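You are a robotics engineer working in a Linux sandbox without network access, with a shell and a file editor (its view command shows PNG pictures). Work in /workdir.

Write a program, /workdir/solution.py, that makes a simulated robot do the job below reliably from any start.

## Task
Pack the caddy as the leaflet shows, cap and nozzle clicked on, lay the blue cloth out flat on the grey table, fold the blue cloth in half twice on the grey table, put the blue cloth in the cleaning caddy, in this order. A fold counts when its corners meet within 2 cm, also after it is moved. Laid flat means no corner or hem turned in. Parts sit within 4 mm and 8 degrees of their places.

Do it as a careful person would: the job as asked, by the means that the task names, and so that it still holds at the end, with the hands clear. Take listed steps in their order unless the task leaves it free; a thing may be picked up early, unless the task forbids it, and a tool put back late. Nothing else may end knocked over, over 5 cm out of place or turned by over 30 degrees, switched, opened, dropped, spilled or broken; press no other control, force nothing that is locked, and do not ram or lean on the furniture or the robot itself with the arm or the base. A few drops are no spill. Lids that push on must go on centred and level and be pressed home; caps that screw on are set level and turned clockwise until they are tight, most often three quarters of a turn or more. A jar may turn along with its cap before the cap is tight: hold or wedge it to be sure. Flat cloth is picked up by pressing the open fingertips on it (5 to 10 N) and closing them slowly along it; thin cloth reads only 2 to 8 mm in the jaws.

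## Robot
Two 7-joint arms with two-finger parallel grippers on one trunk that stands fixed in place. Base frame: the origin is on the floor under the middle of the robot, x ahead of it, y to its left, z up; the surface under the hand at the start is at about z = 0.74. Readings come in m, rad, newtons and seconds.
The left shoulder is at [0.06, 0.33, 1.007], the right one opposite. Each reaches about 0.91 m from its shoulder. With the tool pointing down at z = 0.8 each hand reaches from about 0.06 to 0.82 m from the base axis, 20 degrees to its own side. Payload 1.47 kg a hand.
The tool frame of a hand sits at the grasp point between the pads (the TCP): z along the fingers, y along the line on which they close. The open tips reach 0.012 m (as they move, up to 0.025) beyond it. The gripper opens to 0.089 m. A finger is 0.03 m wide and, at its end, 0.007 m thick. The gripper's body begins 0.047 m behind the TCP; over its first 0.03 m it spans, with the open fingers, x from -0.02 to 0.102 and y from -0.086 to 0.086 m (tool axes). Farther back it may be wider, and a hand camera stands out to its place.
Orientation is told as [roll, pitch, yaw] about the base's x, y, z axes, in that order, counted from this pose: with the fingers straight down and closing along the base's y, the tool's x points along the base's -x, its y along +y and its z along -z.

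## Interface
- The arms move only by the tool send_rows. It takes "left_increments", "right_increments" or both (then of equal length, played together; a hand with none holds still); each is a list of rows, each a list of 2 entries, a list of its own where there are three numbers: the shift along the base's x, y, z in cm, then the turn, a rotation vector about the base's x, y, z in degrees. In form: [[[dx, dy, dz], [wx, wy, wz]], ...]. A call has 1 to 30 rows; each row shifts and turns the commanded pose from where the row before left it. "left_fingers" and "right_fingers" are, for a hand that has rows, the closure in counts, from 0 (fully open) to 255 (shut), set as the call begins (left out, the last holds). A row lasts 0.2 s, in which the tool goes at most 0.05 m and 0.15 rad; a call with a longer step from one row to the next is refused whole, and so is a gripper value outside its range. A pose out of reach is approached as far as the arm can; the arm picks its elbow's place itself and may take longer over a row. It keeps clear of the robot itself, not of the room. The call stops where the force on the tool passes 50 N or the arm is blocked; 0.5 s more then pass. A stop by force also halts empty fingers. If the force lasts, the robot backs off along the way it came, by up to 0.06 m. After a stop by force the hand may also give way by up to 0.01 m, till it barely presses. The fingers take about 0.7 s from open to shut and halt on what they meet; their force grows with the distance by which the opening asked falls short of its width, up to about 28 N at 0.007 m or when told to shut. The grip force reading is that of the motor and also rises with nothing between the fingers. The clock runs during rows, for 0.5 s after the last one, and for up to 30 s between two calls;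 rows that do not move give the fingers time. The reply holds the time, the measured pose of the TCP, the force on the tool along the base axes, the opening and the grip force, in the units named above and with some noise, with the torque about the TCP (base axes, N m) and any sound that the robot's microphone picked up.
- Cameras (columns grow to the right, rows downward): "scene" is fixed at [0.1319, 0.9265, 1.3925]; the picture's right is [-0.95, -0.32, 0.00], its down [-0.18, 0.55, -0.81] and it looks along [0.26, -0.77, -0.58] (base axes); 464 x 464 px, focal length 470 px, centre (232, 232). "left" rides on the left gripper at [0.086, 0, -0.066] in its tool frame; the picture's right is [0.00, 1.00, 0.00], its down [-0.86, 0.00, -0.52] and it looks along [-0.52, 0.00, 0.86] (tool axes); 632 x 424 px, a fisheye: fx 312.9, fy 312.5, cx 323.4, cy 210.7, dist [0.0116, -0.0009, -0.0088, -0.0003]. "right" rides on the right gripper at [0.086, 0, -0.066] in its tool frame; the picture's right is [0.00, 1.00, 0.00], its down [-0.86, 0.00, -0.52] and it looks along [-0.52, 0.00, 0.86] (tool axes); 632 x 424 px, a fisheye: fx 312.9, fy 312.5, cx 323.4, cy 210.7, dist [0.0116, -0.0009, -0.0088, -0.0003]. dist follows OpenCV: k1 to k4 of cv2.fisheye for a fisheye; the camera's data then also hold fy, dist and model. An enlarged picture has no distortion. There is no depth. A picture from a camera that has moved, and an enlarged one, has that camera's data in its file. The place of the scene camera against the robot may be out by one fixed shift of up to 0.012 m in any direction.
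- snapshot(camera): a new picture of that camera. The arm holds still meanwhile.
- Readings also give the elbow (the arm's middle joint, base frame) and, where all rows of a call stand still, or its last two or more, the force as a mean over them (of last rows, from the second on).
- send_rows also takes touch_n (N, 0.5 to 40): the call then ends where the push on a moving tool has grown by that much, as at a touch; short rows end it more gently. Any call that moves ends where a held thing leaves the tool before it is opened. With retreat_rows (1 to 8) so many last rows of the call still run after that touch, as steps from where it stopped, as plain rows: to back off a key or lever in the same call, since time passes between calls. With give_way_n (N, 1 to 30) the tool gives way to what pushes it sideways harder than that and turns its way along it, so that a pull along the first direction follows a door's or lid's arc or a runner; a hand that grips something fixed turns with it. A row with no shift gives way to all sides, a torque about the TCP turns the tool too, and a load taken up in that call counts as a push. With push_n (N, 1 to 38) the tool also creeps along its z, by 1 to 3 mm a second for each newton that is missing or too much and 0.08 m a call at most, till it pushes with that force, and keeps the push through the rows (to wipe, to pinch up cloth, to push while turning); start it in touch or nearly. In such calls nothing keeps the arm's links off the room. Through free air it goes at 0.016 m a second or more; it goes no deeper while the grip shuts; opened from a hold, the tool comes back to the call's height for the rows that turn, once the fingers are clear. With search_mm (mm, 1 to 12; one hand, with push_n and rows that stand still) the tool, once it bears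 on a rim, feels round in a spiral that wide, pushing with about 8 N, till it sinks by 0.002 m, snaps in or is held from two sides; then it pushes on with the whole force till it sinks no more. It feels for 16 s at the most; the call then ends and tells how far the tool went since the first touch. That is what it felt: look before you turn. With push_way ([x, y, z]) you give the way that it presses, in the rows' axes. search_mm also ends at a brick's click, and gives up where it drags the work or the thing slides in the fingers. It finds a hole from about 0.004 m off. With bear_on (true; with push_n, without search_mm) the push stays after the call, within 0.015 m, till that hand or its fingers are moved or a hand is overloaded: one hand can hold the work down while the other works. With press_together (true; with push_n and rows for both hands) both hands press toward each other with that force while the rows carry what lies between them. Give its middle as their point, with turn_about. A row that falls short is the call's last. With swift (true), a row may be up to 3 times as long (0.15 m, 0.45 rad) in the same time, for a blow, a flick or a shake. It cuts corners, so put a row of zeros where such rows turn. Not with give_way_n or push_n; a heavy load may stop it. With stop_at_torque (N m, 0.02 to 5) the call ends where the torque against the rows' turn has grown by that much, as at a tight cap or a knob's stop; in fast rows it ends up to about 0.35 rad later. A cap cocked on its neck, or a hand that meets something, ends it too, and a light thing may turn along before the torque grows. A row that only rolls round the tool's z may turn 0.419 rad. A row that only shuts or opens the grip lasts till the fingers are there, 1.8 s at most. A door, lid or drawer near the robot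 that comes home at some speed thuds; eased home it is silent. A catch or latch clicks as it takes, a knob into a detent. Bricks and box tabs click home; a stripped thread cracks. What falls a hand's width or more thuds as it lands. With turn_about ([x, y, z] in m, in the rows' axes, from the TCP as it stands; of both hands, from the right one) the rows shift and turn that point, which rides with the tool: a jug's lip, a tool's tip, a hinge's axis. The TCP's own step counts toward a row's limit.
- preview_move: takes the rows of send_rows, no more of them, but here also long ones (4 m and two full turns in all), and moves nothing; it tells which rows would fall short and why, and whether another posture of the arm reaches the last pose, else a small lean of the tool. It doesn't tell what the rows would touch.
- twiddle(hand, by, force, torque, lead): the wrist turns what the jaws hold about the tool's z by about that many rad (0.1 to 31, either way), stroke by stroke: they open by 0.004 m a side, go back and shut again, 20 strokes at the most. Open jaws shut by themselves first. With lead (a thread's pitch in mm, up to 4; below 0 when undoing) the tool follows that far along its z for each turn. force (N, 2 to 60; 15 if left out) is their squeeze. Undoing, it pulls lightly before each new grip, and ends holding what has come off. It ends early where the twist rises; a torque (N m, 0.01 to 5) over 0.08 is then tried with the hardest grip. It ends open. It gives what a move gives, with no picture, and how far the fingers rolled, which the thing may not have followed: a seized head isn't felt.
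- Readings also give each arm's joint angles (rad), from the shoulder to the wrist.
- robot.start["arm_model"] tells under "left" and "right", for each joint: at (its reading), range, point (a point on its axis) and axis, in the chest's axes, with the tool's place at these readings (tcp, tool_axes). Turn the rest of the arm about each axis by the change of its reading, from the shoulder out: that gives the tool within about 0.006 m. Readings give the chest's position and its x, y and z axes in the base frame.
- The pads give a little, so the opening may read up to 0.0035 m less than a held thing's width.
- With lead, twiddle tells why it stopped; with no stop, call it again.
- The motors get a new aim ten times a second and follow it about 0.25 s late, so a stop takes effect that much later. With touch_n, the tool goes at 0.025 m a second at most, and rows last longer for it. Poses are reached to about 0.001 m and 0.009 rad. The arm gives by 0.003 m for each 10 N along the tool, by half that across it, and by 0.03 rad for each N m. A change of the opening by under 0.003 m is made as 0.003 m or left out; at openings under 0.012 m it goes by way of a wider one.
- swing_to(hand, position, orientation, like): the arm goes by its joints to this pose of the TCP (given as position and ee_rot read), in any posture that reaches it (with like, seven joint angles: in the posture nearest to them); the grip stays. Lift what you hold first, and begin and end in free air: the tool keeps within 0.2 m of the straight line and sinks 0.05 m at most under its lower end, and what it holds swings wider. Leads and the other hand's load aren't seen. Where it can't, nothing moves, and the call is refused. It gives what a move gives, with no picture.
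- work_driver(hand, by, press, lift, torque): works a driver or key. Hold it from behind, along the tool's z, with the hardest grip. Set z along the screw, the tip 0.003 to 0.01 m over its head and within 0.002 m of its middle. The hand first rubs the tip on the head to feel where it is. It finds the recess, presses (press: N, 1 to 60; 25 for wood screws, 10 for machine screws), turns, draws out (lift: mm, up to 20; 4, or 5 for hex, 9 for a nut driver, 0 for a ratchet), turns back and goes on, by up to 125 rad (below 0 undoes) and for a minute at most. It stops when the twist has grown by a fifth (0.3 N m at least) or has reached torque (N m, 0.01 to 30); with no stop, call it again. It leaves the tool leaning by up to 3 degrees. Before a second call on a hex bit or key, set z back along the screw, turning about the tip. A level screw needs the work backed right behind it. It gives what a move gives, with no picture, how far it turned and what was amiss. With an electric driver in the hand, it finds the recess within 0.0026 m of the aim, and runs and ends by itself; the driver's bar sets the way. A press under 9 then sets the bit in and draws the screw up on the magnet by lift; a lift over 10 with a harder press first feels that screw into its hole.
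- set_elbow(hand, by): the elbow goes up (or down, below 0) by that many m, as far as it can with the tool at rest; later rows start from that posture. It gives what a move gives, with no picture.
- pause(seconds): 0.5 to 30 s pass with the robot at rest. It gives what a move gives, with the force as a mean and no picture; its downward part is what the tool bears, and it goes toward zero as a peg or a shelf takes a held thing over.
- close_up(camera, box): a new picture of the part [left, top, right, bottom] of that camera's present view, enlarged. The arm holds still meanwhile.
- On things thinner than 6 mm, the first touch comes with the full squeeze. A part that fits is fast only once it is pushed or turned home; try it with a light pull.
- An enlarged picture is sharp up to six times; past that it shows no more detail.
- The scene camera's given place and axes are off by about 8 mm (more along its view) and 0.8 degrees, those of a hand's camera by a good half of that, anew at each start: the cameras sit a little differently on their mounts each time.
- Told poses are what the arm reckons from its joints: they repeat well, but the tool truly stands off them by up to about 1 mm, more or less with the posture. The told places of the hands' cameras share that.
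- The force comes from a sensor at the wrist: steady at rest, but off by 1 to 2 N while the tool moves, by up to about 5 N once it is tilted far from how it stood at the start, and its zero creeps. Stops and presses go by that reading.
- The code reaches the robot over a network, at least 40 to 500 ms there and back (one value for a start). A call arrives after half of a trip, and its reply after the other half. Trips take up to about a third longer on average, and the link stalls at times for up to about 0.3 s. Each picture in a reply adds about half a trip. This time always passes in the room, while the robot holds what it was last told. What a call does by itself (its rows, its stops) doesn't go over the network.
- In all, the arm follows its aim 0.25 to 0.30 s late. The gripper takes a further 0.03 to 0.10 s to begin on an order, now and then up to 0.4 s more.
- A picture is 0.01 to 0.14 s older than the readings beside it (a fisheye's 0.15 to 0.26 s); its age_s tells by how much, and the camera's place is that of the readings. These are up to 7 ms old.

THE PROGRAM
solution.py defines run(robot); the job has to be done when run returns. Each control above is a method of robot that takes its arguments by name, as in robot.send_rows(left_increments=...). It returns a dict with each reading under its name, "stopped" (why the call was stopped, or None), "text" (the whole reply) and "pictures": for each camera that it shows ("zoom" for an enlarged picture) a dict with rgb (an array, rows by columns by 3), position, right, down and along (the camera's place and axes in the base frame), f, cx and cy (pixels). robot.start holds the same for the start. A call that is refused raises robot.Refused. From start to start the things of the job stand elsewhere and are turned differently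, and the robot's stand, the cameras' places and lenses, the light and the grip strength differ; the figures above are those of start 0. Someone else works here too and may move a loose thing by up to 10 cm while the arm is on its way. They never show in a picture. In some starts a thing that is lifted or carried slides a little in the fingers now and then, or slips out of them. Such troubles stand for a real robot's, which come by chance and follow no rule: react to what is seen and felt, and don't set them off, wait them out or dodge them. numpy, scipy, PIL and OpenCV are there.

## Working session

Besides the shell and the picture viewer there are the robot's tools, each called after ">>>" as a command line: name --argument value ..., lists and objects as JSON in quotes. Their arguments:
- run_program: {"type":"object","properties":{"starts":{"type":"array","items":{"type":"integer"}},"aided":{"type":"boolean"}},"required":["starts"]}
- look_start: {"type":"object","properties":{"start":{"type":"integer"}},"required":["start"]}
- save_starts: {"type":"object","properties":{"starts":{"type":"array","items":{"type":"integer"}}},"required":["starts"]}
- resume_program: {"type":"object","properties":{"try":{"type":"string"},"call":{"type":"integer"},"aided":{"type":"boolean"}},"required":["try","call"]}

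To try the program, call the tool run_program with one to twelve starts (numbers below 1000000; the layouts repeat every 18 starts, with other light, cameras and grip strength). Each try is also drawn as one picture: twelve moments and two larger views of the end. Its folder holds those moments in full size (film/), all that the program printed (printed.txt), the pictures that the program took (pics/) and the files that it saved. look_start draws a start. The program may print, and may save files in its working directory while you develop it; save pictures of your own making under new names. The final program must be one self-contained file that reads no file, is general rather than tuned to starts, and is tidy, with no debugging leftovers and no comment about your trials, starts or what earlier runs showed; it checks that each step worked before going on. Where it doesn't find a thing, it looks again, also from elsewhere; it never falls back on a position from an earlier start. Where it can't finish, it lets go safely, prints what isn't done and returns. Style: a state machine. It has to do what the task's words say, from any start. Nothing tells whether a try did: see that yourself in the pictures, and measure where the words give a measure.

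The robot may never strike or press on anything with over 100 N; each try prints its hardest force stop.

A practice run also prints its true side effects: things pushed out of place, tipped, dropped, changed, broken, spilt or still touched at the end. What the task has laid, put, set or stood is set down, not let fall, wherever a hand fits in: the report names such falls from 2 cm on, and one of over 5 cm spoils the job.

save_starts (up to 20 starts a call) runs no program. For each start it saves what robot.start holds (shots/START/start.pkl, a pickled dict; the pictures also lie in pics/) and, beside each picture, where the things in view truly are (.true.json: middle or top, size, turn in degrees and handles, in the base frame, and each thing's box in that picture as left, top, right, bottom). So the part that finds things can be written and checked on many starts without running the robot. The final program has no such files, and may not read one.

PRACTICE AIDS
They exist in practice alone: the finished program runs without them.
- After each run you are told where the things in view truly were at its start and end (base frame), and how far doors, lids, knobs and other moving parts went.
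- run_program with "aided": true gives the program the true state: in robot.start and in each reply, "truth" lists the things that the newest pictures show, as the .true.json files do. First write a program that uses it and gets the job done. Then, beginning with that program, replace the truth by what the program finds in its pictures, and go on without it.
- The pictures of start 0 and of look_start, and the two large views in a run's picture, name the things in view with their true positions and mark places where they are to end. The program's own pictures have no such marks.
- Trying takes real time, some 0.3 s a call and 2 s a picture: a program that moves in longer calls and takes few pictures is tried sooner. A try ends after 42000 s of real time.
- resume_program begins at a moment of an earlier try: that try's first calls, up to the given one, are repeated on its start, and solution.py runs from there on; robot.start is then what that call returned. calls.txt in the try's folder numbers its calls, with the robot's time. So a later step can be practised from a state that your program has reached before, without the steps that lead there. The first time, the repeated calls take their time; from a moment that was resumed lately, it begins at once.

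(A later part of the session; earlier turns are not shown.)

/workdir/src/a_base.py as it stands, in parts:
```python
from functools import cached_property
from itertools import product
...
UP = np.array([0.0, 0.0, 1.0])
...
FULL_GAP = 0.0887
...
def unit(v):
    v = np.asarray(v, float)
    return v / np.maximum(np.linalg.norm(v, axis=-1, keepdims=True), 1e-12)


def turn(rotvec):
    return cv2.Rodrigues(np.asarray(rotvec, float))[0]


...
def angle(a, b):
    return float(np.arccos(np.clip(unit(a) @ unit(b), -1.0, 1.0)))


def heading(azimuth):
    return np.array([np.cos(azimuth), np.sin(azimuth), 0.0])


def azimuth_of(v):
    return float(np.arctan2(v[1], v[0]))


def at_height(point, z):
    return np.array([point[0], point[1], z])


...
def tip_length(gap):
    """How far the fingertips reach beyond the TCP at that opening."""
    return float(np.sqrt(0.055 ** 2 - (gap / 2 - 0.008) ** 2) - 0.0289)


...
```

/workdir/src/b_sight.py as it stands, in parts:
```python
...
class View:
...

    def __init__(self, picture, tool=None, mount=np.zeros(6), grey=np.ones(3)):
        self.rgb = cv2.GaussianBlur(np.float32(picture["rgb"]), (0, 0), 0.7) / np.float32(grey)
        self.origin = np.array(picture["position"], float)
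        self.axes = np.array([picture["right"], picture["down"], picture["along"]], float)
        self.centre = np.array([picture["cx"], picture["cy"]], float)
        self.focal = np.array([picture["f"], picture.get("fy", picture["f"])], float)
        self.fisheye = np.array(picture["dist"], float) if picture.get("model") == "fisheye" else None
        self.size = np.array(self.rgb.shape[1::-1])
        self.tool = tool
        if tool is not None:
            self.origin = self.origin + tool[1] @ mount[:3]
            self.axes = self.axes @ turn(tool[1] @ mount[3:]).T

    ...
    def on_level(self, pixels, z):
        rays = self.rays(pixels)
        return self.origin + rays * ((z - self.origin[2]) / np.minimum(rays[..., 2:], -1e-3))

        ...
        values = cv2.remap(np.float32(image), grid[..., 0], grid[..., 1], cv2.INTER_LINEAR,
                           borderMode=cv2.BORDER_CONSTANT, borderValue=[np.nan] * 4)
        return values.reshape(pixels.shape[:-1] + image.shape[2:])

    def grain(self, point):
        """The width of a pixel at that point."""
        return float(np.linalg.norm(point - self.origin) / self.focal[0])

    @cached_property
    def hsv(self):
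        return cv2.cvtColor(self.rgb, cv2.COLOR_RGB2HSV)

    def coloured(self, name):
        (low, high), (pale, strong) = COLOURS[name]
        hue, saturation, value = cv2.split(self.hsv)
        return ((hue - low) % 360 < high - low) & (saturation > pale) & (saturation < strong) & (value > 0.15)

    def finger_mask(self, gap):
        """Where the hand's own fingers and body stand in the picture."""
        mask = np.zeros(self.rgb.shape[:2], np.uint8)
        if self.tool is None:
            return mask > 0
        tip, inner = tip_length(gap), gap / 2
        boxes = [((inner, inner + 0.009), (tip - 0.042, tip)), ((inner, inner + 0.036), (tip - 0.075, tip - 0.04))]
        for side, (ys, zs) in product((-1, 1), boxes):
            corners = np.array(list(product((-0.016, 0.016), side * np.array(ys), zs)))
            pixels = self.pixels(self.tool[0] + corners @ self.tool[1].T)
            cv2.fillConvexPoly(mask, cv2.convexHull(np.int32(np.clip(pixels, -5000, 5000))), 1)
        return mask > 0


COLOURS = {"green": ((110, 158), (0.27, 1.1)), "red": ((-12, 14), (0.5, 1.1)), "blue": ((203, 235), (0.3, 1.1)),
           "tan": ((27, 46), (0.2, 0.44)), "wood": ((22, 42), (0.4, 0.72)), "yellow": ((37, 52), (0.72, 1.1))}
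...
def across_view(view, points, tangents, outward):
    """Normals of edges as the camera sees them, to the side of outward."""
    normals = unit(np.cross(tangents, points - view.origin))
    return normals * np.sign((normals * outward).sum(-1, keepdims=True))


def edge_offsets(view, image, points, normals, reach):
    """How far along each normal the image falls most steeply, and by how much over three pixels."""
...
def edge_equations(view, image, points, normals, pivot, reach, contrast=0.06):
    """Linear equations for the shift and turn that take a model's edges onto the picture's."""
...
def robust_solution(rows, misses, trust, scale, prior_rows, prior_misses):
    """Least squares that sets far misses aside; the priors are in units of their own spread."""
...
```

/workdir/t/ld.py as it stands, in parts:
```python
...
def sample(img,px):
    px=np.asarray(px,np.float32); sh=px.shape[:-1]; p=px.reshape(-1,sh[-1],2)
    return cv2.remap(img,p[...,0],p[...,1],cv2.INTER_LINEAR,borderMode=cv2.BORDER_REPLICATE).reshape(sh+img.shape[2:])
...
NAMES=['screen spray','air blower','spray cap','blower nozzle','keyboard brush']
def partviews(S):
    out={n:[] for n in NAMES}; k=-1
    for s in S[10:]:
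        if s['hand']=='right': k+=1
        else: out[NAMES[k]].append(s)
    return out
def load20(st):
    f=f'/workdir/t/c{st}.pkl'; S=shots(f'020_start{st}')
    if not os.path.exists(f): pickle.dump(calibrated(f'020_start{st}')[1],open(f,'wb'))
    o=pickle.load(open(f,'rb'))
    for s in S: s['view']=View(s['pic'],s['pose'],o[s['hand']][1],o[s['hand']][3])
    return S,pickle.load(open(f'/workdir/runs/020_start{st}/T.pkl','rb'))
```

View /workdir/v/a.png

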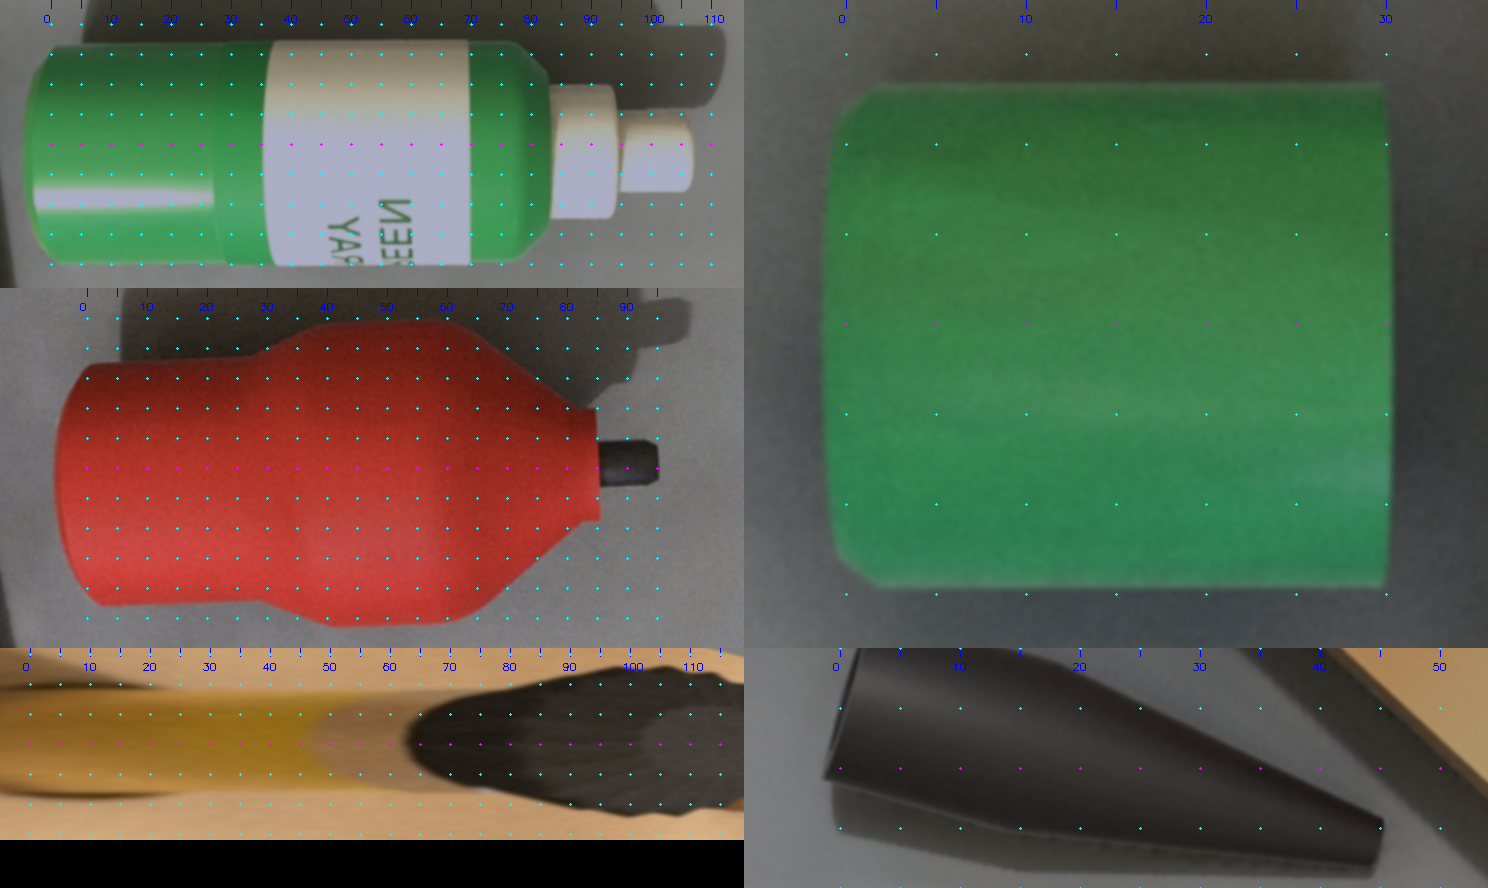

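```bash
cd /workdir; cat > src/c_parts.py <<'E'


# ---------------------------------------------------------------- the parts

TABLE, BOARD_TOP, CADDY_TOP, TRAY_FLOOR = 0.74, 0.758, 0.769, 0.745


class Part:
    """A round part: its profile as (height, radius, colour up to the next ring) in mm, and how it can rest."""

    def __init__(self, name, profile, tilts, edge_image):
        self.name, self.tilts, self.edge_image = name, np.radians(tilts), edge_image
        self.heights, self.radii = np.array([ring[:2] for ring in profile]).T / 1000
        self.colours = [ring[2] for ring in profile[:-1]]
        self.length, self.radius = self.heights.max(), self.radii.max()

    def radius_at(self, height):
        return float(np.interp(height, self.heights[1:-1], self.radii[1:-1]))

    def rise(self, axis):
        """The height of its middle over its lowest point."""
        heights = (self.heights - self.length / 2) * axis[2] - self.radii * np.linalg.norm(axis[:2])
        return float(-heights.min())


def magenta(view):
    return view.rgb @ np.float32([0.5, -1, 0.5])


SPRAY = Part("spray", [(0, 0, "green"), (0, 16.5, "green"), (1.5, 18, "green"), (30, 18.2, "green"), (37, 18.3, None),
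                       (70, 18.3, "green"), (77, 18.2, "green"), (83, 13.5, "green"), (83, 11, None), (94.5, 11, None),
                       (94.5, 6.8, None), (107, 6.8, None), (107, 0, None)], (0, 90), lambda view: -magenta(view))
BLOWER = Part("blower", [(0, 0, "red"), (0, 18.7, "red"), (1.5, 20.2, "red"), (28, 20.2, "red"), (40, 25.2, "red"),
                         (60, 25.2, "red"), (66, 22.5, "red"), (82, 9.4, "red"), (85, 9.4, "red"), (85, 3.8, None),
                         (95, 3.8, None), (95, 0, None)], (0, 82.6), magenta)
CAP = Part("cap", [(0, 0, "green"), (0, 13.9, "green"), (28.3, 13.9, "green"), (30, 12.4, "green"), (30, 0, None)],
           (0, 90, 180), lambda view: -magenta(view))
NOZZLE = Part("nozzle", [(0, 0, "dark"), (0, 7.5, "dark"), (15, 7.5, "dark"), (46, 2, "dark"), (46, 0, None)],
              (100, 0), lambda view: -view.rgb.max(2))
BRUSH = Part("brush", [(0, 0, None), (0, 8, None), (15, 8, "yellow"), (62, 8, None), (80, 8.5, "dark"),
                       (104, 11.8, "dark"), (114, 7, "dark"), (114, 0, None)], (0, 88), lambda view: -view.rgb[..., 2])
PARTS = (SPRAY, BRUSH, BLOWER, CAP, NOZZLE)


@dataclass
class Placed:
    """A part at a place: its middle, the direction of its top, and how well the picture bore that out."""
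    part: Part
    centre: np.ndarray
    axis: np.ndarray
    score: float = 1.0

    def at(self, height):
        return self.centre + np.multiply.outer(np.asarray(height) - self.part.length / 2, self.axis)

    @property
    def tilt(self):
        return angle(self.axis, UP)

    def rings(self, count=20):
        first = unit(np.cross(self.axis, [0.13, 0.57, 0.81]))
        turns = np.arange(count)[:, None] * 2 * np.pi / count
        spokes = np.cos(turns) * first + np.sin(turns) * np.cross(self.axis, first)
        return self.at(self.part.heights)[:, None] + self.part.radii[:, None, None] * spokes

    def moved(self, shift, rotation=np.eye(3)):
        return Placed(self.part, self.centre + shift, rotation @ self.axis, self.score)

    def stencil(self, eye, to_pixels, shape):
        """The number of the profile's section that shows in each pixel, from 1; 0 beside the part."""
        rings = np.int32(np.clip(to_pixels(self.rings()), -2000, 2000) * 16)
        heights = self.part.heights
        level = (eye - self.at(0)) @ self.axis
        image = np.zeros(shape, np.uint8)
        for i in np.argsort(-np.abs((heights[1:] + heights[:-1]) / 2 - level)):
            cv2.fillConvexPoly(image, cv2.convexHull(rings[i:i + 2].reshape(-1, 2)), int(i) + 1, shift=4)
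        return image

    def outline(self, view):
        """Points and normals of the coloured sections' silhouette."""
        h, r = self.part.heights, self.part.radii
        level = (view.origin - self.at(0)) @ self.axis
        away = view.origin - self.at(level)
        facing, distance = unit(away), np.linalg.norm(away)
        faces = unit(np.c_[np.diff(h), -np.diff(r)])
        found = []
        for i, colour in enumerate(self.part.colours):
            count = int(np.hypot(h[i + 1] - h[i], r[i + 1] - r[i]) / 0.002)
            for s in (np.arange(count) + 0.5) / max(count, 1) if colour and faces[i, 0] > 0.1 else ():
                height, radius = h[i] + s * (h[i + 1] - h[i]), r[i] + s * (r[i + 1] - r[i])
                cosine = faces[i] @ (radius, height - level) / (faces[i, 0] * distance)
                if abs(cosine) < 1:
                    found += [(height, radius, side * np.arccos(cosine), *faces[i]) for side in (1, -1)]
            for phi in np.arange(0.5, int(3000 * r[i])) * 2 * np.pi / max(int(3000 * r[i]), 1) if i else ():
                sight = np.array([distance * np.cos(phi) - r[i], level - h[i]])
                if (colour and self.part.colours[i - 1]) and (faces[i - 1] @ sight) * (faces[i] @ sight) < 0:
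                    normal = np.array([sight[1], -sight[0]])
                    found.append((h[i], r[i], phi, *(normal * np.sign(normal @ (faces[i - 1] + faces[i])))))
        height, radius, phi, outwards, upwards = np.array(found).T
        spokes = np.outer(np.cos(phi), facing) + np.outer(np.sin(phi), np.cross(self.axis, facing))
        points = self.at(height) + radius[:, None] * spokes
        normals = unit(outwards[:, None] * spokes + np.outer(upwards, self.axis))
        hidden = self.stencil(view.origin, view.pixels, view.rgb.shape[:2]) > 0
        free = view.sample(hidden | view.fingers, points + 2.5 * view.grain(self.centre) * normals) < 0.5
        return points[free], normals[free]


def resting(part, tilt, azimuth, support, view, point):
    """The part at rest in that way, with its middle on the line of sight to the point."""
    axis = np.cos(tilt) * UP + np.sin(tilt) * heading(azimuth)
    ray = point - view.origin
    return Placed(part, view.origin + ray * (support + part.rise(axis) - view.origin[2]) / ray[2], axis)


def ways_to_rest(part):
    for tilt in part.tilts:
        supports = (TRAY_FLOOR,) if part is BRUSH and tilt == 0 else (TABLE, BOARD_TOP)
        azimuths = np.arange(24) * np.pi / 12 if 0 < tilt < 3 else (0.0,)
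        yield from product((tilt,), azimuths, supports)


def match_shapes(part, view, evidence, seed):
    """Every way for the part to rest near that point, scored by how it covers its colours; best first."""
    cell, sight = part.length / 32, unit(seed - view.origin)
    across = unit(np.cross(sight, view.axes[1]))
    plane = np.array([across, np.cross(sight, across)])

    def to_cells(points):
        rays = points - view.origin
        return rays @ plane.T / (rays @ sight)[..., None] * np.linalg.norm(seed - view.origin) / cell + 32

    grid = seed + (np.dstack(np.meshgrid(np.arange(101), np.arange(101))) - 50) * cell @ plane
    unseen = np.nan_to_num(view.sample(view.fingers, grid), nan=1.0)
    seen = {colour: np.nan_to_num(view.sample(image, grid)) for colour, image in evidence.items()}
    matches = []
    for tilt, azimuth, support in ways_to_rest(part):
        sections = resting(part, tilt, azimuth, support, view, seed).stencil(view.origin, to_cells, (65, 65))
        around = cv2.dilate(np.uint8(sections > 0), np.ones((9, 9))) > 0
        score, area = 0.0, 1.0
        for colour in evidence:
            inside = np.array([False] + [own == colour for own in part.colours])[sections]
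            score += cv2.matchTemplate(seen[colour], np.float32(inside * 2.0 - around), cv2.TM_CCORR)
            score += cv2.matchTemplate(unseen, np.float32(inside * 0.4), cv2.TM_CCORR)
            area += inside.sum()
        _, best, _, (column, row) = cv2.minMaxLoc(score)
        placed = resting(part, tilt, azimuth, support, view, grid[row + 32, column + 32])
        matches.append(replace(placed, score=best / area))
    return sorted(matches, key=lambda placed: -placed.score)


def spot(part, view, others=(), near=None):
    """Rough places of the part in a picture, each as its list of matches, the likeliest place first."""
    taken = view.fingers.copy()
    for placed in others:
        taken |= cv2.dilate(placed.stencil(view.origin, view.pixels, taken.shape), np.ones((3, 3))) > 0
    evidence = {colour: view.coloured(colour) & ~taken for colour in dict.fromkeys(part.colours[::-1]) if colour}
    _, _, stats, middles = cv2.connectedComponentsWithStats(np.uint8(next(iter(evidence.values()))))
    seeds = []
    for pixels, middle in zip(stats[1:, cv2.CC_STAT_AREA], middles[1:]):
        seed = view.on_level(middle, TABLE + (0.09 if part is BRUSH else 0.025))
        share = pixels * view.grain(seed) ** 2 / (part.radius * min(part.length, 4 * part.radius))
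        close = near is None or np.linalg.norm((seed - near)[:2]) < 0.14
        if close and 0.15 < share < 6 and 0.17 < seed[0] < 0.79 and abs(seed[1]) < 0.7:
            seeds.append((abs(np.log(share / 1.3)), seed))
    places = [match_shapes(part, view, evidence, seed) for _, seed in sorted(seeds, key=lambda pair: pair[0])[:6]]
    return sorted((matches for matches in places if matches[0].score > 0.3), key=lambda matches: -matches[0].score)


def fit_outline(start, view, shifts, turns):
    """Moves a placed part onto its edges. The priors hold it to its start: each row is a direction over its spread."""
    placed, image = start, start.part.edge_image(view)
    for reach in (0.004, 0.003, 0.002, 0.0013, 0.0009):
        reach = max(reach, 2.5 * view.grain(start.centre))
        points, normals = placed.outline(view)
        if len(points) < 12:
            return replace(start, score=0.0)
        leans = np.cross(placed.axis, turns)
        prior_rows = np.r_[np.c_[shifts, 0 * shifts], np.c_[0 * leans, leans], np.eye(6) * np.repeat([30, 1], 3)]
        prior_misses = np.r_[shifts @ (start.centre - placed.centre), turns @ (start.axis - placed.axis), [0] * 6]
        equations = edge_equations(view, image, points, normals, placed.centre, reach, 0.03)
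        step, met = robust_solution(*equations, reach / 6, prior_rows, prior_misses)
        placed = replace(placed.moved(step[:3], turn(step[3:])), score=met)
    return placed


def fit_resting(start, view):
    level = np.eye(3)[:2] if abs(start.axis[2]) > 0.99 else UP[None]
    return fit_outline(start, view, UP[None] / 0.0002, level / 0.004)


def open_end_shows(cap, view):
    """Whether the end of the cap that faces the camera is the hollow one; None where it is seen edge on."""
    facing = unit(view.origin - cap.centre) @ cap.axis
    if abs(facing) < 0.25:
        return None
    end = cap.at(CAP.length * (facing > 0))
    spokes = unit(cap.rings(48)[1] - cap.at(0))
    rim, bore = view.sample(view.rgb[..., 1], end + np.array([0.0127, 0.0108])[:, None, None] * spokes)
    inner = view.sample(view.rgb[..., 1], end + np.linspace(0.002, 0.0108, 6)[:, None, None] * spokes)
    return bool(np.nanpercentile(inner, 85) > 1.3 * np.nanpercentile(inner, 10) and
                np.nanpercentile(bore / rim, 25) < 0.85)


def pin_down(matches, view):
    """The exact place of a part from its rough matches."""
    kinds = {}
    for placed in matches:
        forward = placed.axis[:2] @ matches[0].axis[:2] >= 0
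        kinds.setdefault((round(placed.tilt, 2), round(placed.centre[2], 3), forward), placed)
    fits = [fit_resting(placed, view) for placed in kinds.values() if placed.score > matches[0].score - 0.3]
    best = max(fits, key=lambda placed: placed.score)
    loose = fit_outline(best, view, UP[None] / 0.01, np.eye(3) / 0.3)
    if loose.score > best.score + 0.15:
        best = loose
    if best.part is CAP:
        hollow = open_end_shows(best, view)
        if hollow is not None and hollow == ((view.origin - best.centre) @ best.axis > 0):
            best = replace(fit_resting(replace(best, axis=-best.axis), view), score=best.score)
    return best


# ---------------------------------------------------------------- the caddy

HOLES = {SPRAY: (-0.085, 0.0195), BRUSH: (0.0, 0.0091), BLOWER: (0.085, 0.0215)}


@dataclass
class Caddy:
    """The caddy, by the middle of its top and its turn; its own y axis points at the row of holes."""
    centre: np.ndarray
    yaw: float
    score: float = 1.0

    def place(self, own):
        return self.centre + np.asarray(own, float) @ turn(self.yaw * UP).T

    def hole(self, part):
        return self.place([HOLES[part][0], 0.118, 0])

    @property
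    def tray(self):
        return self.place([0, -0.036, TRAY_FLOOR - CADDY_TOP])

    @staticmethod
    def edges():
        """Points along the edges of its top face in its own frame, with the direction off the face."""
        points, outward = [], []
        for (left, near, right, far), way in (((-0.123, -0.155, 0.123, 0.155), 1), ((-0.118, -0.15, 0.118, 0.078), -1)):
            corners = np.array([[left, near, 0], [right, near, 0], [right, far, 0], [left, far, 0]])
            for a, b in zip(corners, np.roll(corners, -1, 0)):
                points += list(a + np.linspace(0.05, 0.95, 16)[:, None] * (b - a))
                outward += [way * unit(np.cross(b - a, UP))] * 16
        for x, radius in HOLES.values():
            spokes = np.array([heading(a) for a in np.arange(20) * np.pi / 10])
            points += list([x, 0.118, 0] + radius * spokes)
            outward += list(-spokes)
        return np.array(points), np.array(outward)


def caddy_image(view):
    return view.rgb @ np.float32([0.8, 0.4, -0.5])


def spot_caddy(view, near=None):
    """The caddy's rough place: its edges are tried at every turn round the largest tan patch."""
    cell = 0.004
    grid = np.dstack([*np.meshgrid(np.arange(0.0, 1.0, cell), np.arange(-0.95, 0.5, cell)), np.zeros((363, 250))])
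    grid += CADDY_TOP * UP
    tan = np.nan_to_num(view.sample(view.coloured("tan") & ~view.fingers, grid))
    filled = cv2.blur(tan, (55, 55)) - 0.7 * cv2.blur(tan, (125, 125))
    if near is not None:
        filled[np.linalg.norm((grid - near)[..., :2], axis=-1) > 0.15] = -1
    seed = grid[np.unravel_index(filled.argmax(), filled.shape)]
    image = view.sample(caddy_image(view), grid)
    slopes = [np.clip(np.nan_to_num(cv2.Sobel(image, cv2.CV_32F, *order)), -0.8, 0.8) for order in ((1, 0), (0, 1))]
    shifts = np.array(list(product(range(-13, 14), repeat=2)))
    points, outward = Caddy.edges()
    best = Caddy(seed, 0.0, 0.0)
    for yaw in np.arange(180) * np.pi / 90:
        cells = np.rint((Caddy(seed, yaw).place(points) - grid[0, 0])[:, :2] / cell).astype(int) + shifts[:, None]
        columns, rows = np.clip(cells, 0, np.array(image.shape[::-1]) - 1).transpose(2, 0, 1)
        normals = outward @ turn(yaw * UP).T
        scores = -(slopes[0][rows, columns] * normals[:, 0] + slopes[1][rows, columns] * normals[:, 1]).mean(1)
        if scores.max() > best.score:
            best = Caddy(seed + np.r_[shifts[scores.argmax()] * cell, 0], yaw, scores.max())
    return best


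def fit_caddy(caddy, view, others=()):
    """Moves the caddy onto its edges; the score is the share of those in view that are met."""
    own, own_outward = Caddy.edges()
    hidden, image = view.fingers.copy(), caddy_image(view)
    for placed in others:
        hidden |= cv2.dilate(placed.stencil(view.origin, view.pixels, hidden.shape), np.ones((9, 9))) > 0
    for reach in (0.005, 0.004, 0.0025, 0.0015, 0.001):
        reach = max(reach, 2 * view.grain(caddy.centre))
        shown = view.sample(hidden, caddy.place(own)) < 0.5
        if shown.sum() < 25:
            return replace(caddy, score=0.0)
        points, outward = caddy.place(own[shown]), own_outward[shown] @ turn(caddy.yaw * UP).T
        normals = across_view(view, points, np.cross(UP, outward), outward)
        rows, misses, trust = edge_equations(view, image, points, normals, caddy.centre, reach, 0.03)
        spread = np.array([0.01, 0.01, 0.0003, 0.05])
        step, met = robust_solution(rows[:, [0, 1, 2, 5]], misses, trust, reach / 5, np.diag(1 / spread),
                                    np.array([0, 0, CADDY_TOP - caddy.centre[2], 0]) / spread)
        caddy = Caddy(caddy.centre + step[:3], caddy.yaw + step[3], met)
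    return caddy
E
python3 - <<'E'
s=open('/workdir/src/a_base.py').read()
s=s.replace("from functools","from dataclasses import dataclass, replace\nfrom functools",1)
open('/workdir/src/a_base.py','w').write(s)
s=open('/workdir/src/b_sight.py').read()
s=s.replace("def __init__(self, picture, tool=None, mount=np.zeros(6), grey=np.ones(3)):","def __init__(self, picture, tool=None, mount=np.zeros(6), grey=np.ones(3), gap=FULL_GAP):")
s=s.replace("        self.tool = tool\n","        self.tool, self.gap = tool, gap\n")
s=s.replace("    def finger_mask(self, gap):","    @cached_property\n    def fingers(self):").replace("tip, inner = tip_length(gap), gap / 2","tip, inner = tip_length(self.gap), self.gap / 2")
s=s.replace('''        (low, high), (pale, strong) = COLOURS[name]
        hue, saturation, value = cv2.split(self.hsv)
''','''        hue, saturation, value = cv2.split(self.hsv)
        if name == "dark":
            width = int(0.035 * self.focal[0] / max(self.origin[2] - 0.8, 0.08))
            around = cv2.morphologyEx(value, cv2.MORPH_CLOSE, np.ones((width, width)))
            return (value < 0.52 * np.minimum(around, 1.15 * np.median(value))) & (saturation * value < 0.14)
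        (low, high), (pale, strong) = COLOURS[name]
''')
open('/workdir/src/b_sight.py','w').write(s)
E
cat > t/tp.py <<'E'
exec(open('/workdir/t/ld.py').read())
PN=dict(zip(NAMES,(SPRAY,BLOWER,CAP,NOZZLE,BRUSH)))
sts=[int(a) for a in sys.argv[2:]] or (1,2,4,5,6,8,9,10,11,12,14,16)
for st in sts:
    S,T=load20(st)
    if sys.argv[1]=='close':
      for n,vs in partviews(S).items():
        line=''
        for s in vs:
            t0=time.time(); v=s['view']; c=np.array(T[n]['centre']); pl=spot(PN[n],v,near=c)
            if not pl: line+=' | NONE'; continue
            p=pin_down(pl[0],v); d=1000*(p.centre-c); bad='!!' if np.abs(d).max()>2.5 or abs(np.degrees(p.tilt)-T[n]['tilt'])>4 or p.score<.6 else '  '
            line+=' |%s m%.2f s%.2f d%s tilt %d/%d az %d'%(bad,pl[0][0].score,p.score,np.round(d,1),np.degrees(p.tilt),T[n]['tilt'],np.degrees(azimuth_of(p.axis)) if 10<np.degrees(p.tilt)<170 else 0)
        print(st,n.split()[1][:3],line)
    if sys.argv[1]=='survey':
      for s in (S[0],S[2]):
        t0=time.time(); v=s['view']; others=[]; line=''
        for n in [NAMES[i] for i in(0,1,4,2,3)]:
            pl=spot(PN[n],v,others); c=np.array(T[n]['centre'])
            if pl and pl[0][0].score>.5: others.append(pl[0][0])
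            line+=' |%s '%PN[n].name[:3]+' '.join('%.2f:%d'%(m[0].score,1000*np.linalg.norm((m[0].centre-c)[:2])) for m in pl[:2])
        print(st,'%.1fs'%(time.time()-t0),line)
    if sys.argv[1]=='caddy':
        t0=time.time(); t=T['cleaning caddy']; c=spot_caddy(S[1]['view']); line='%.1fs %.2f'%(time.time()-t0,c.score)
        for s in [S[1],S[3]]+[s for s in S[10:] if s['hand']=='right']:
            c=fit_caddy(c,s['view']); line+=' | %.2f %s'%(c.score,np.round(1000*(c.hole(BRUSH)-Caddy(at_height(t['centre'],.769),np.radians(t['yaw'])).hole(BRUSH)),1))
        print(st,line)
E
python3 t/tp.py close; python3 t/tp.py survey;  python3 t/tp.py caddy
```

```text
1 spr  |   m0.72 s0.68 d[-1.7 -0.3 -0.7] tilt 89/90 az 93 |   m0.81 s0.81 d[-0.7  0.4 -0.7] tilt 89/90 az 93
1 blo  |   m0.90 s0.92 d[-0.9 -0.3  0.5] tilt 0/0 az 0 |   m0.93 s0.85 d[0.1 0.4 0.5] tilt 0/0 az 0
1 cap  |   m0.87 s0.85 d[-1.7  0.7 -0. ] tilt 0/0 az 0 |   m0.95 s1.00 d[-1.2 -0.7 -0. ] tilt 0/0 az 0
1 noz  |   m0.53 s0.76 d[-1.2 -0.2 -0. ] tilt 99/100 az -24 |!! m0.66 s0.55 d[ 2.6  0.5 18. ] tilt 100/100 az -28
1 bru  |!! m0.60 s0.64 d[ 1.6 -0.2  7.7] tilt 0/0 az 0 |!! m0.85 s0.71 d[-0.9  0.3  4.8] tilt 0/0 az 0
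2 spr  |   m0.61 s0.68 d[-1.2  0.4  0.5] tilt 0/0 az 0 |!! m0.92 s1.00 d[-2.  -2.  -0.3] tilt 4/0 az 0
2 blo  |   m0.88 s0.80 d[-1.4  0.   0. ] tilt 82/83 az 95 |   m0.88 s0.77 d[-0.4  0.9 -0. ] tilt 82/83 az 96
2 cap  |   m0.80 s0.66 d[-0.6  0.7  0. ] tilt 179/180 az 0 |   m0.49 s1.00 d[-0.9 -0.1  0. ] tilt 179/180 az 0
2 noz  |!! m0.78 s0.44 d[ 24.  -47.5  -0. ] tilt 99/100 az -129 |   m0.68 s0.97 d[ 0.2  1.3 -0. ] tilt 99/100 az 74
2 bru  |!! m0.47 s0.57 d[1.2 0.6 7.4] tilt 0/0 az 0 |!! m0.83 s0.57 d[-0.8 -0.7  5. ] tilt 1/0 az 0
4 spr  |   m0.55 s0.71 d[-0.2  0.7  0.5] tilt 0/0 az 0 |   m0.86 s1.00 d[-0.1  0.8  0.5] tilt 0/0 az 0
4 blo  |   m0.89 s0.79 d[-0.9  0.9 -0. ] tilt 82/83 az -94 |!! m0.89 s0.85 d[-0.5  0.6 -0.2] tilt 87/83 az -94
4 cap  |   m0.90 s0.94 d[-0.8 -0.1 -0.1] tilt 89/90 az 114 |   m0.91 s1.00 d[-0.8  0.2 -0.1] tilt 90/90 az 113
4 noz  |   m0.83 s0.65 d[-0.8  1.2 -0. ] tilt 99/100 az 1 |!! m0.77 s0.69 d[ 1.6  1.6 18. ] tilt 100/100 az 2
4 bru  |!! m0.64 s0.61 d[2.9 0.6 7.2] tilt 1/0 az 0 |!! m0.76 s0.71 d[-1.2  1.   5.3] tilt 1/0 az 0
5 spr  |   m0.77 s0.68 d[-1.4  0.8  0.3] tilt 90/90 az -84 |   m0.84 s0.80 d[-1.1 -0.4  0.3] tilt 90/90 az -84
5 blo  |   m0.89 s0.77 d[-2.   0.3 -0. ] tilt 82/83 az 94 |   m0.89 s0.77 d[-1.   0.9 -0. ] tilt 82/83 az 94
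5 cap  |   m0.84 s0.94 d[-1.6  0.5 -0. ] tilt 0/0 az 0 |   m0.96 s1.00 d[-0.2  1.2 -0. ] tilt 0/0 az 0
5 noz  | NONE |   m0.84 s0.81 d[-0.2  1.9 -0. ] tilt 99/100 az 70
5 bru  |!! m0.59 s0.67 d[0.5 1.1 7.3] tilt 0/0 az 0 |!! m0.77 s0.66 d[-1.8  1.8  5.2] tilt 1/0 az 0
6 spr  |   m0.63 s0.74 d[ 0.3 -0.   0.5] tilt 0/0 az 0 |   m0.83 s0.97 d[-0.2  1.   0.3] tilt 2/0 az 0
6 blo  |   m0.89 s0.78 d[ 0.   0.8 -0. ] tilt 82/83 az -79 |   m0.88 s0.77 d[-0.3  0.1 -0. ] tilt 82/83 az -79
6 cap  |   m0.91 s0.92 d[-0.3 -0.1 -0.1] tilt 89/90 az 100 |   m0.91 s0.91 d[ 0.1 -0.1 -0.1] tilt 89/90 az 100
6 noz  |   m0.79 s0.86 d[-0.2 -0.1 -0. ] tilt 100/100 az -178 |!! m0.75 s0.79 d[ -2.6   1.6 -18. ] tilt 99/100 az -178
6 bru  |!! m0.63 s0.57 d[1.8 0.4 5.5] tilt 1/0 az 0 |!! m0.80 s0.13 d[-15.9  -8.2   0. ] tilt 0/0 az 0
8 spr  |   m0.61 s0.63 d[-0.6 -0.5  0.5] tilt 0/0 az 0 |   m0.92 s1.00 d[ 0.9 -0.7  0.5] tilt 0/0 az 0
8 blo  |   m0.90 s0.83 d[-0.2 -0.1 -0. ] tilt 82/83 az -16 |   m0.90 s0.79 d[ 0.6 -0.5 -0. ] tilt 82/83 az -16
8 cap  |   m0.72 s0.73 d[-0.9  0.1  0. ] tilt 179/180 az 0 |   m0.86 s1.00 d[-1.3  1.5  0. ] tilt 179/180 az 0
8 noz  |!! m0.75 s0.50 d[-57.4 -33.7  -0. ] tilt 100/100 az 85 |   m0.81 s0.86 d[-0.8  1.4 -0. ] tilt 99/100 az 109
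8 bru  |!! m0.62 s0.63 d[ 1.3 -0.4  7.9] tilt 1/0 az 0 |!! m0.87 s0.63 d[ 0.1 -1.   5.9] tilt 1/0 az 0
9 spr  |   m0.60 s0.66 d[-0.4  0.8  0.5] tilt 0/0 az 0 |   m0.83 s1.00 d[-0.9  0.2  0.5] tilt 0/0 az 0
9 blo  |   m0.87 s0.79 d[-0.6  0.9 -0. ] tilt 82/83 az -67 |   m0.85 s0.72 d[-0.9  0.2 -0. ] tilt 82/83 az -67
9 cap  |   m0.86 s0.94 d[ 0.1  0.3 -0.1] tilt 90/90 az -72 |   m0.93 s1.00 d[-0.5 -0.4 -0.1] tilt 90/90 az -72
9 noz  |!! m0.54 s0.77 d[-3.2 -2.1 -8. ] tilt 99/72 az -84 |!! m0.61 s0.67 d[ 0.2 -0.3 -8. ] tilt 99/72 az -73
9 bru  |!! m0.61 s0.64 d[2.6 0.6 7.8] tilt 0/0 az 0 |!! m0.77 s0.69 d[0.4 1.  5.2] tilt 0/0 az 0
10 spr  |   m0.79 s0.70 d[-0.4 -0.2  0.3] tilt 90/90 az 162 |   m0.82 s0.80 d[-0.4 -0.1  0.3] tilt 90/90 az 162
10 blo  |   m0.88 s0.79 d[-0.6 -0.4 -0. ] tilt 82/83 az -108 |   m0.89 s0.76 d[-0.5 -0.4 -0. ] tilt 82/83 az -108
10 cap  |   m0.78 s0.84 d[-0.6 -0.2 -0. ] tilt 179/180 az 0 |   m0.86 s1.00 d[-0.4  0.2  0. ] tilt 179/180 az 0
10 noz  |   m0.78 s0.86 d[-0.6  0.  -0. ] tilt 99/100 az -18 |   m0.53 s0.91 d[ 0.1 -0.2 -0. ] tilt 99/100 az -18
10 bru  |!! m0.60 s0.06 d[-7.6 -8.5 -0. ] tilt 0/0 az 0 |!! m0.76 s0.71 d[-0.3  0.5  5.5] tilt 0/0 az 0
11 spr  |   m0.76 s0.69 d[-1.   0.2  0.3] tilt 89/90 az -80 |   m0.83 s0.80 d[-0.8 -1.6  0.3] tilt 90/90 az -80
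11 blo  |   m0.87 s0.78 d[-1.  -0.1 -0. ] tilt 82/83 az 99 |   m0.88 s0.76 d[-0.6  0.7 -0. ] tilt 82/83 az 99
11 cap  |   m0.86 s0.93 d[-0.7  1.2 -0.1] tilt 89/90 az -146 |   m0.93 s1.00 d[-0.8 -0.1 -0.1] tilt 90/90 az -147
11 noz  |   m0.78 s0.79 d[-0.8  0.5 -0. ] tilt 99/100 az 35 |   m0.78 s0.88 d[-0.7 -0.4 -0. ] tilt 99/100 az 35
11 bru  |!! m0.49 s0.63 d[ 2.3 -0.1  8.5] tilt 0/0 az 0 |!! m0.82 s0.66 d[ 0.1 -1.9  6. ] tilt 1/0 az 0
12 spr  |   m0.74 s0.80 d[ 0.2  0.6 -0.7] tilt 89/90 az 79 |   m0.86 s0.85 d[-0.1  0.4 -0.7] tilt 90/90 az 79
12 blo  |   m0.90 s0.79 d[ 0.7  0.3 -0. ] tilt 82/83 az -32 |   m0.93 s0.79 d[ 0.8  0.9 -0. ] tilt 82/83 az -32
12 cap  |   m0.90 s1.00 d[ 1. -0. -0.] tilt 0/0 az 0 |   m0.93 s1.00 d[ 0.5 -0.2 -0. ] tilt 0/0 az 0
12 noz  |!! m0.80 s0.75 d[ 8.6 -1.9 25.8] tilt 106/100 az 164 |!! m0.56 s0.41 d[-10.9   6.9  18. ] tilt 100/100 az 159
12 bru  |!! m0.58 s0.70 d[2.8 0.2 8.6] tilt 0/0 az 0 |!! m0.64 s0.38 d[ 39.9 147.3 -33.8] tilt 87/0 az -110
14 spr  |   m0.76 s0.79 d[0.2 0.1 0.3] tilt 89/90 az -95 |   m0.81 s0.79 d[ 0.6 -0.7  0.3] tilt 89/90 az -95
14 blo  |   m0.88 s0.96 d[0.4 0.1 0.5] tilt 0/0 az 0 |   m0.91 s1.00 d[ 0.9 -0.  -0.9] tilt 2/0 az 0
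14 cap  |   m0.91 s0.97 d[-0.7 -0.4 -0.1] tilt 89/90 az 36 |   m0.90 s0.99 d[-0.   0.3 -0.1] tilt 90/90 az 36
14 noz  |!! m0.70 s0.52 d[ 4.1 -1.8 18. ] tilt 99/100 az 52 |!! m0.64 s0.65 d[ 1.8  0.8 18. ] tilt 99/100 az 52
14 bru  |!! m0.60 s0.60 d[3.5 0.  7.8] tilt 0/0 az 0 |!! m0.72 s0.66 d[0.5 1.5 5.5] tilt 1/0 az 0
16 spr  |   m0.66 s0.66 d[-0.   0.1  0.5] tilt 0/0 az 0 |   m0.90 s1.00 d[-0.  -0.1  0.5] tilt 0/0 az 0
16 blo  |   m0.90 s0.84 d[ 0.1 -0.2 -0. ] tilt 82/83 az 78 |   m0.90 s0.76 d[-1.   0.2 -0. ] tilt 82/83 az 78
16 cap  |   m0.84 s0.97 d[-0.1 -0.7 -0. ] tilt 0/0 az 0 |   m0.94 s1.00 d[ 0.2 -0.7 -0. ] tilt 0/0 az 0
16 noz  |   m0.54 s0.95 d[-0.9 -0.  -2.2] tilt 98/100 az 31 |   m0.71 s1.00 d[ 0.2  1.1 -0. ] tilt 99/100 az 31
16 bru  |!! m0.41 s0.71 d[1.9 0.1 8.6] tilt 1/0 az 0 |!! m0.72 s0.69 d[-0.2  1.6  5.9] tilt 1/0 az 0
1 1.7s  |spr 0.77:0 0.75:2 |blo 0.91:11 |bru 0.48:4 0.40:661 |cap 0.50:2 |noz 0.72:0 0.52:254
1 1.6s  |spr 0.74:0 0.51:264 |blo 0.88:8 |bru 0.49:792 0.40:804 |cap 0.83:12 0.40:451 |noz 0.54:103 0.50:797
2 1.5s  |spr 0.51:3 0.46:247 |blo 0.88:1 |bru 0.54:7 0.51:2 |cap 0.72:5 |noz 0.65:2 0.60:346
2 1.4s  |spr 0.55:9 |blo 0.87:2 |bru 0.48:112 0.45:65 |cap  |noz 0.63:180 0.56:178
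4 1.6s  |spr 0.51:225 0.50:7 |blo 0.88:0 |bru 0.60:11 0.49:2 |cap 0.40:250 |noz 0.74:1 0.58:125
4 1.4s  |spr 0.52:12 |blo 0.92:2 |bru 0.44:364 0.40:674 |cap  |noz 0.61:782 0.57:739
5 1.6s  |spr 0.77:5 0.74:3 |blo 0.86:3 |bru 0.45:1 0.40:658 |cap 0.82:8 |noz 0.54:371 0.48:1
5 1.5s  |spr 0.78:3 0.77:5 |blo 0.86:2 |bru 0.43:794 0.40:830 |cap  |noz 0.58:772 0.50:798
6 1.6s  |spr 0.62:12 0.57:4 |blo 0.86:2 |bru 0.41:6 0.40:437 |cap 0.92:1 |noz 0.56:7 0.47:105
6 1.6s  |spr 0.49:179 0.42:8 |blo 0.88:2 |bru 0.51:6 0.44:10 |cap 0.61:2 0.43:228 |noz 0.64:7 0.52:749
8 1.5s  |spr 0.50:4 0.34:133 |blo 0.85:2 |bru 0.56:8 0.48:0 |cap 0.91:0 0.34:139 |noz 0.63:4 0.42:358
8 1.4s  |spr 0.44:60 |blo 0.88:3 |bru 0.49:3 0.48:2 |cap 0.41:160 |noz 0.56:847 0.50:86
9 1.5s  |spr 0.52:4 0.47:79 |blo 0.84:4 |bru 0.47:897 0.45:9 |cap 0.92:1 |noz 0.76:4 0.45:117
9 1.6s  |spr 0.49:14 0.48:133 |blo 0.86:1 |bru 0.47:821 0.46:954 |cap 0.90:2 0.52:149 |noz 0.79:959 0.76:12
10 1.6s  |spr 0.79:4 0.75:2 |blo 0.87:2 |bru 0.49:2 0.46:4 |cap 0.84:1 |noz 0.67:7 0.56:105
10 1.4s  |spr 0.53:147 |blo 0.88:1 |bru 0.56:3 0.43:83 |cap 0.47:146 |noz 0.73:2 0.50:669
11 1.3s  |spr 0.74:3 0.71:1 |blo 0.86:2 |bru 0.51:4 0.40:384 |cap 0.86:1 |noz 0.53:2 0.40:579
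11 1.6s  |spr 0.76:3 0.76:3 |blo 0.85:2 |bru 0.49:95 0.40:840 |cap 0.78:3 |noz 0.51:12 0.46:787
12 1.5s  |spr 0.83:2 0.76:2 |blo 0.49:20 |bru 0.44:2 0.42:5 |cap 0.93:16 |noz 0.79:2 0.48:135
12 1.5s  |spr 0.77:3 0.61:58 |blo 0.89:3 |bru 0.55:4 0.44:11 |cap 0.88:11 |noz 0.57:261 0.50:556
14 1.6s  |spr 0.85:3 0.80:5 |blo 0.90:10 |bru 0.40:3 0.40:403 |cap 0.89:0 |noz 0.67:1 0.52:146
14 1.6s  |spr 0.78:2 0.75:12 |blo 0.89:5 |bru 0.40:866 0.40:717 |cap 0.90:1 |noz 0.60:3 0.51:763
16 1.5s  |spr 0.56:2 0.35:160 |blo 0.89:4 |bru 0.55:8 0.51:2 |cap 0.74:6 |noz 0.64:3 0.49:627
16 1.5s  |spr 0.48:8 0.47:216 |blo 0.47:24 |bru 0.54:4 0.45:930 |cap 0.56:14 0.47:184 |noz 0.56:849 0.55:408
1 0.7s 0.89 | 0.97 [-1.7  1.4 -0.1] | 0.99 [-1.4  1.6 -0. ] | 0.96 [-1.5  0.7 -0. ] | 0.99 [-0.4  1.  -0. ] | 0.95 [-1.1 -0.8 -0.3] | 0.97 [-1.9  0.4 -0.3] | 0.99 [-1.9  0.4 -0.3]
2 0.7s 0.80 | 0.99 [ 0.6  2.4 -0.1] | 0.96 [ 0.3  2.2 -0.1] | 0.99 [ 0.1  1.3 -0. ] | 0.98 [ 0.9 -0.2 -0.2] | 0.96 [-1.1  0.5 -0.2] | 0.99 [0.  1.5 0. ] | 0.97 [ 1.  2. -0.]
4 0.7s 0.87 | 0.98 [ 1.4  1.1 -0. ] | 0.98 [ 1.5  1.3 -0. ] | 0.99 [ 0.9  0.5 -0.4] | 0.98 [ 0.4  0.1 -0.2] | 0.99 [ 0.9  1.2 -0.2] | 0.99 [ 0.9  1.2 -0.2] | 0.95 [ 1.1  0.4 -0.1]
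5 0.7s 0.84 | 0.97 [ 3.   1.3 -0. ] | 0.81 [ 3.1  1.5 -0. ] | 0.79 [ 2.3  0.6 -0.3] | 0.89 [ 1.2 -1.3 -0.2] | 0.77 [ 1.1  1.9 -0.2] | 0.78 [ 1.1  1.9 -0.2] | 0.63 [ 2.6  0.4 -0.1]
6 0.7s 0.82 | 1.00 [ 0.6  0.7 -0.2] | 0.99 [0.3 0.8 0. ] | 0.99 [ 0.5  0.2 -0.1] | 1.00 [ 1.4 -0.2 -0. ] | 0.95 [-0.4 -0.9 -0.2] | 0.99 [ 0.  -0.1 -0.3] | 0.99 [ 0.  -0.1 -0.3]
8 0.7s 0.92 | 0.94 [4.2 2.2 0.2] | 0.90 [ 4.   3.4 -0.1] | 0.77 [ 2.6  1.9 -0.1] | 0.79 [ 1.2 -0.2  0. ] | 0.91 [0.5 3.8 0.1] | 0.91 [2.9 2.2 0.2] | 0.92 [2.9 2.2 0.2]
9 0.7s 0.80 | 0.97 [ 0.5  0.1 -0.1] | 0.96 [ 0.4  0.5 -0.1] | 1.00 [-0.3 -0.2 -0.3] | 1.00 [ 0.5 -0.4 -0.3] | 0.94 [-0.5 -1.1 -0.3] | 1.00 [ 0.1 -0.2 -0.3] | 1.00 [ 0.2 -0.1 -0.2]
10 0.7s 0.78 | 1.00 [ 1.8 -0.4 -0.1] | 0.91 [ 2.2 -0.2 -0. ] | 0.98 [ 1.6 -1.2 -0.2] | 0.95 [ 0.8 -3.4 -0.2] | 0.93 [-0.4  0.  -0.2] | 1.00 [ 1.1 -0.5 -0.2] | 0.93 [ 2.3 -2.  -0.2]
11 0.7s 0.84 | 1.00 [-0.2  0.6 -0.1] | 0.96 [-0.   0.7 -0. ] | 1.00 [-0.1  0.2  0. ] | 0.97 [-0.  -0.6 -0.3] | 0.98 [-0.9 -0.  -0.1] | 1.00 [-0.9  0.2 -0.2] | 1.00 [-0.9  0.1 -0.2]
12 0.7s 0.90 | 0.96 [ 0.9  1.9 -0.2] | 0.68 [ 0.7  1.8 -0.1] | 0.79 [ 0.1  0.2 -0.3] | 0.96 [ 0.3 -1.8 -0.3] | 0.73 [-2.3  0.2 -0.1] | 0.93 [-0.   1.6 -0.1] | 0.87 [ 1.8 -0.4 -0.2]
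14 0.7s 0.89 | 0.99 [-0.6  1.6 -0.1] | 1.00 [-0.8  1.8  0.1] | 0.98 [-1.   1.3 -0.1] | 0.97 [0.  1.9 0.2] | 1.00 [ 0.1  0.1 -0.1] | 1.00 [ 0.1  0.  -0.1] | 0.99 [-0.9  1.7  0. ]
16 0.7s 0.85 | 0.87 [ 1.   2.2 -0.2] | 0.83 [ 1.   2.4 -0.1] | 0.87 [ 0.3  1.2 -0.3] | 0.98 [ 1.5  0.6 -0.2] | 0.90 [ 0.1  0.2 -0.3] | 0.81 [ 0.5  1.3 -0.2] | 1.00 [ 1.3  1.4 -0. ]
```

```bash
cd /workdir; cat >> t/ld.py <<'E'
PN=dict(zip(NAMES,(SPRAY,BLOWER,CAP,NOZZLE,BRUSH)))
def overlay(v,p,size=500,margin=25):
    im=np.uint8(np.clip(v.rgb*140,0,255))[:,:,::-1].copy(); P,N=p.outline(v); off,fall=edge_offsets(v,p.part.edge_image(v),P,N,.0015)
    px=v.pixels(P); a=v.pixels(p.rings()).reshape(-1,2); lo,hi=a.min(0)-margin,a.max(0)+margin; w=(hi-lo).max(); lo=(lo+hi)/2-w/2; k=size/w
    im=cv2.warpAffine(im,np.float32([[k,0,-lo[0]*k],[0,k,-lo[1]*k]]),(size,size))
    for q,o,f in zip(px,off,fall): cv2.circle(im,tuple(np.int32((q-lo)*k+.5)),1,(255,255,255) if abs(o)<.0003 and f>.05 else (255,0,255) if f>.05 else (255,128,0),-1)
    return im
def tile(ims,cols,f='/workdir/v/a.png'):
    ims=ims+[0*ims[0]]*(-len(ims)%cols); cv2.imwrite(f,np.vstack([np.hstack(ims[i:i+cols]) for i in range(0,len(ims),cols)]))
E
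cat > t/ov.py <<'E'
exec(open('/workdir/t/ld.py').read())
ims=[]
for a in sys.argv[1:]:
    st,k,i=map(int,a.split(',')); S,T=load20(st); v=partviews(S)[NAMES[k]][i]['view']; c=np.array(T[NAMES[k]]['centre'])
    p=pin_down(spot(PN[NAMES[k]],v,near=c)[0],v) if k!=4 else Placed(BRUSH,c,UP)
    ims.append(overlay(v,p,390))
tile(ims,4)
E
python3 t/ov.py 10,0,0 8,0,0 9,1,1 10,1,0 9,4,0 9,4,1 14,3,0 14,3,1 12,3,0 9,3,0 4,3,1 6,3,1
```

```text
(no output)
```

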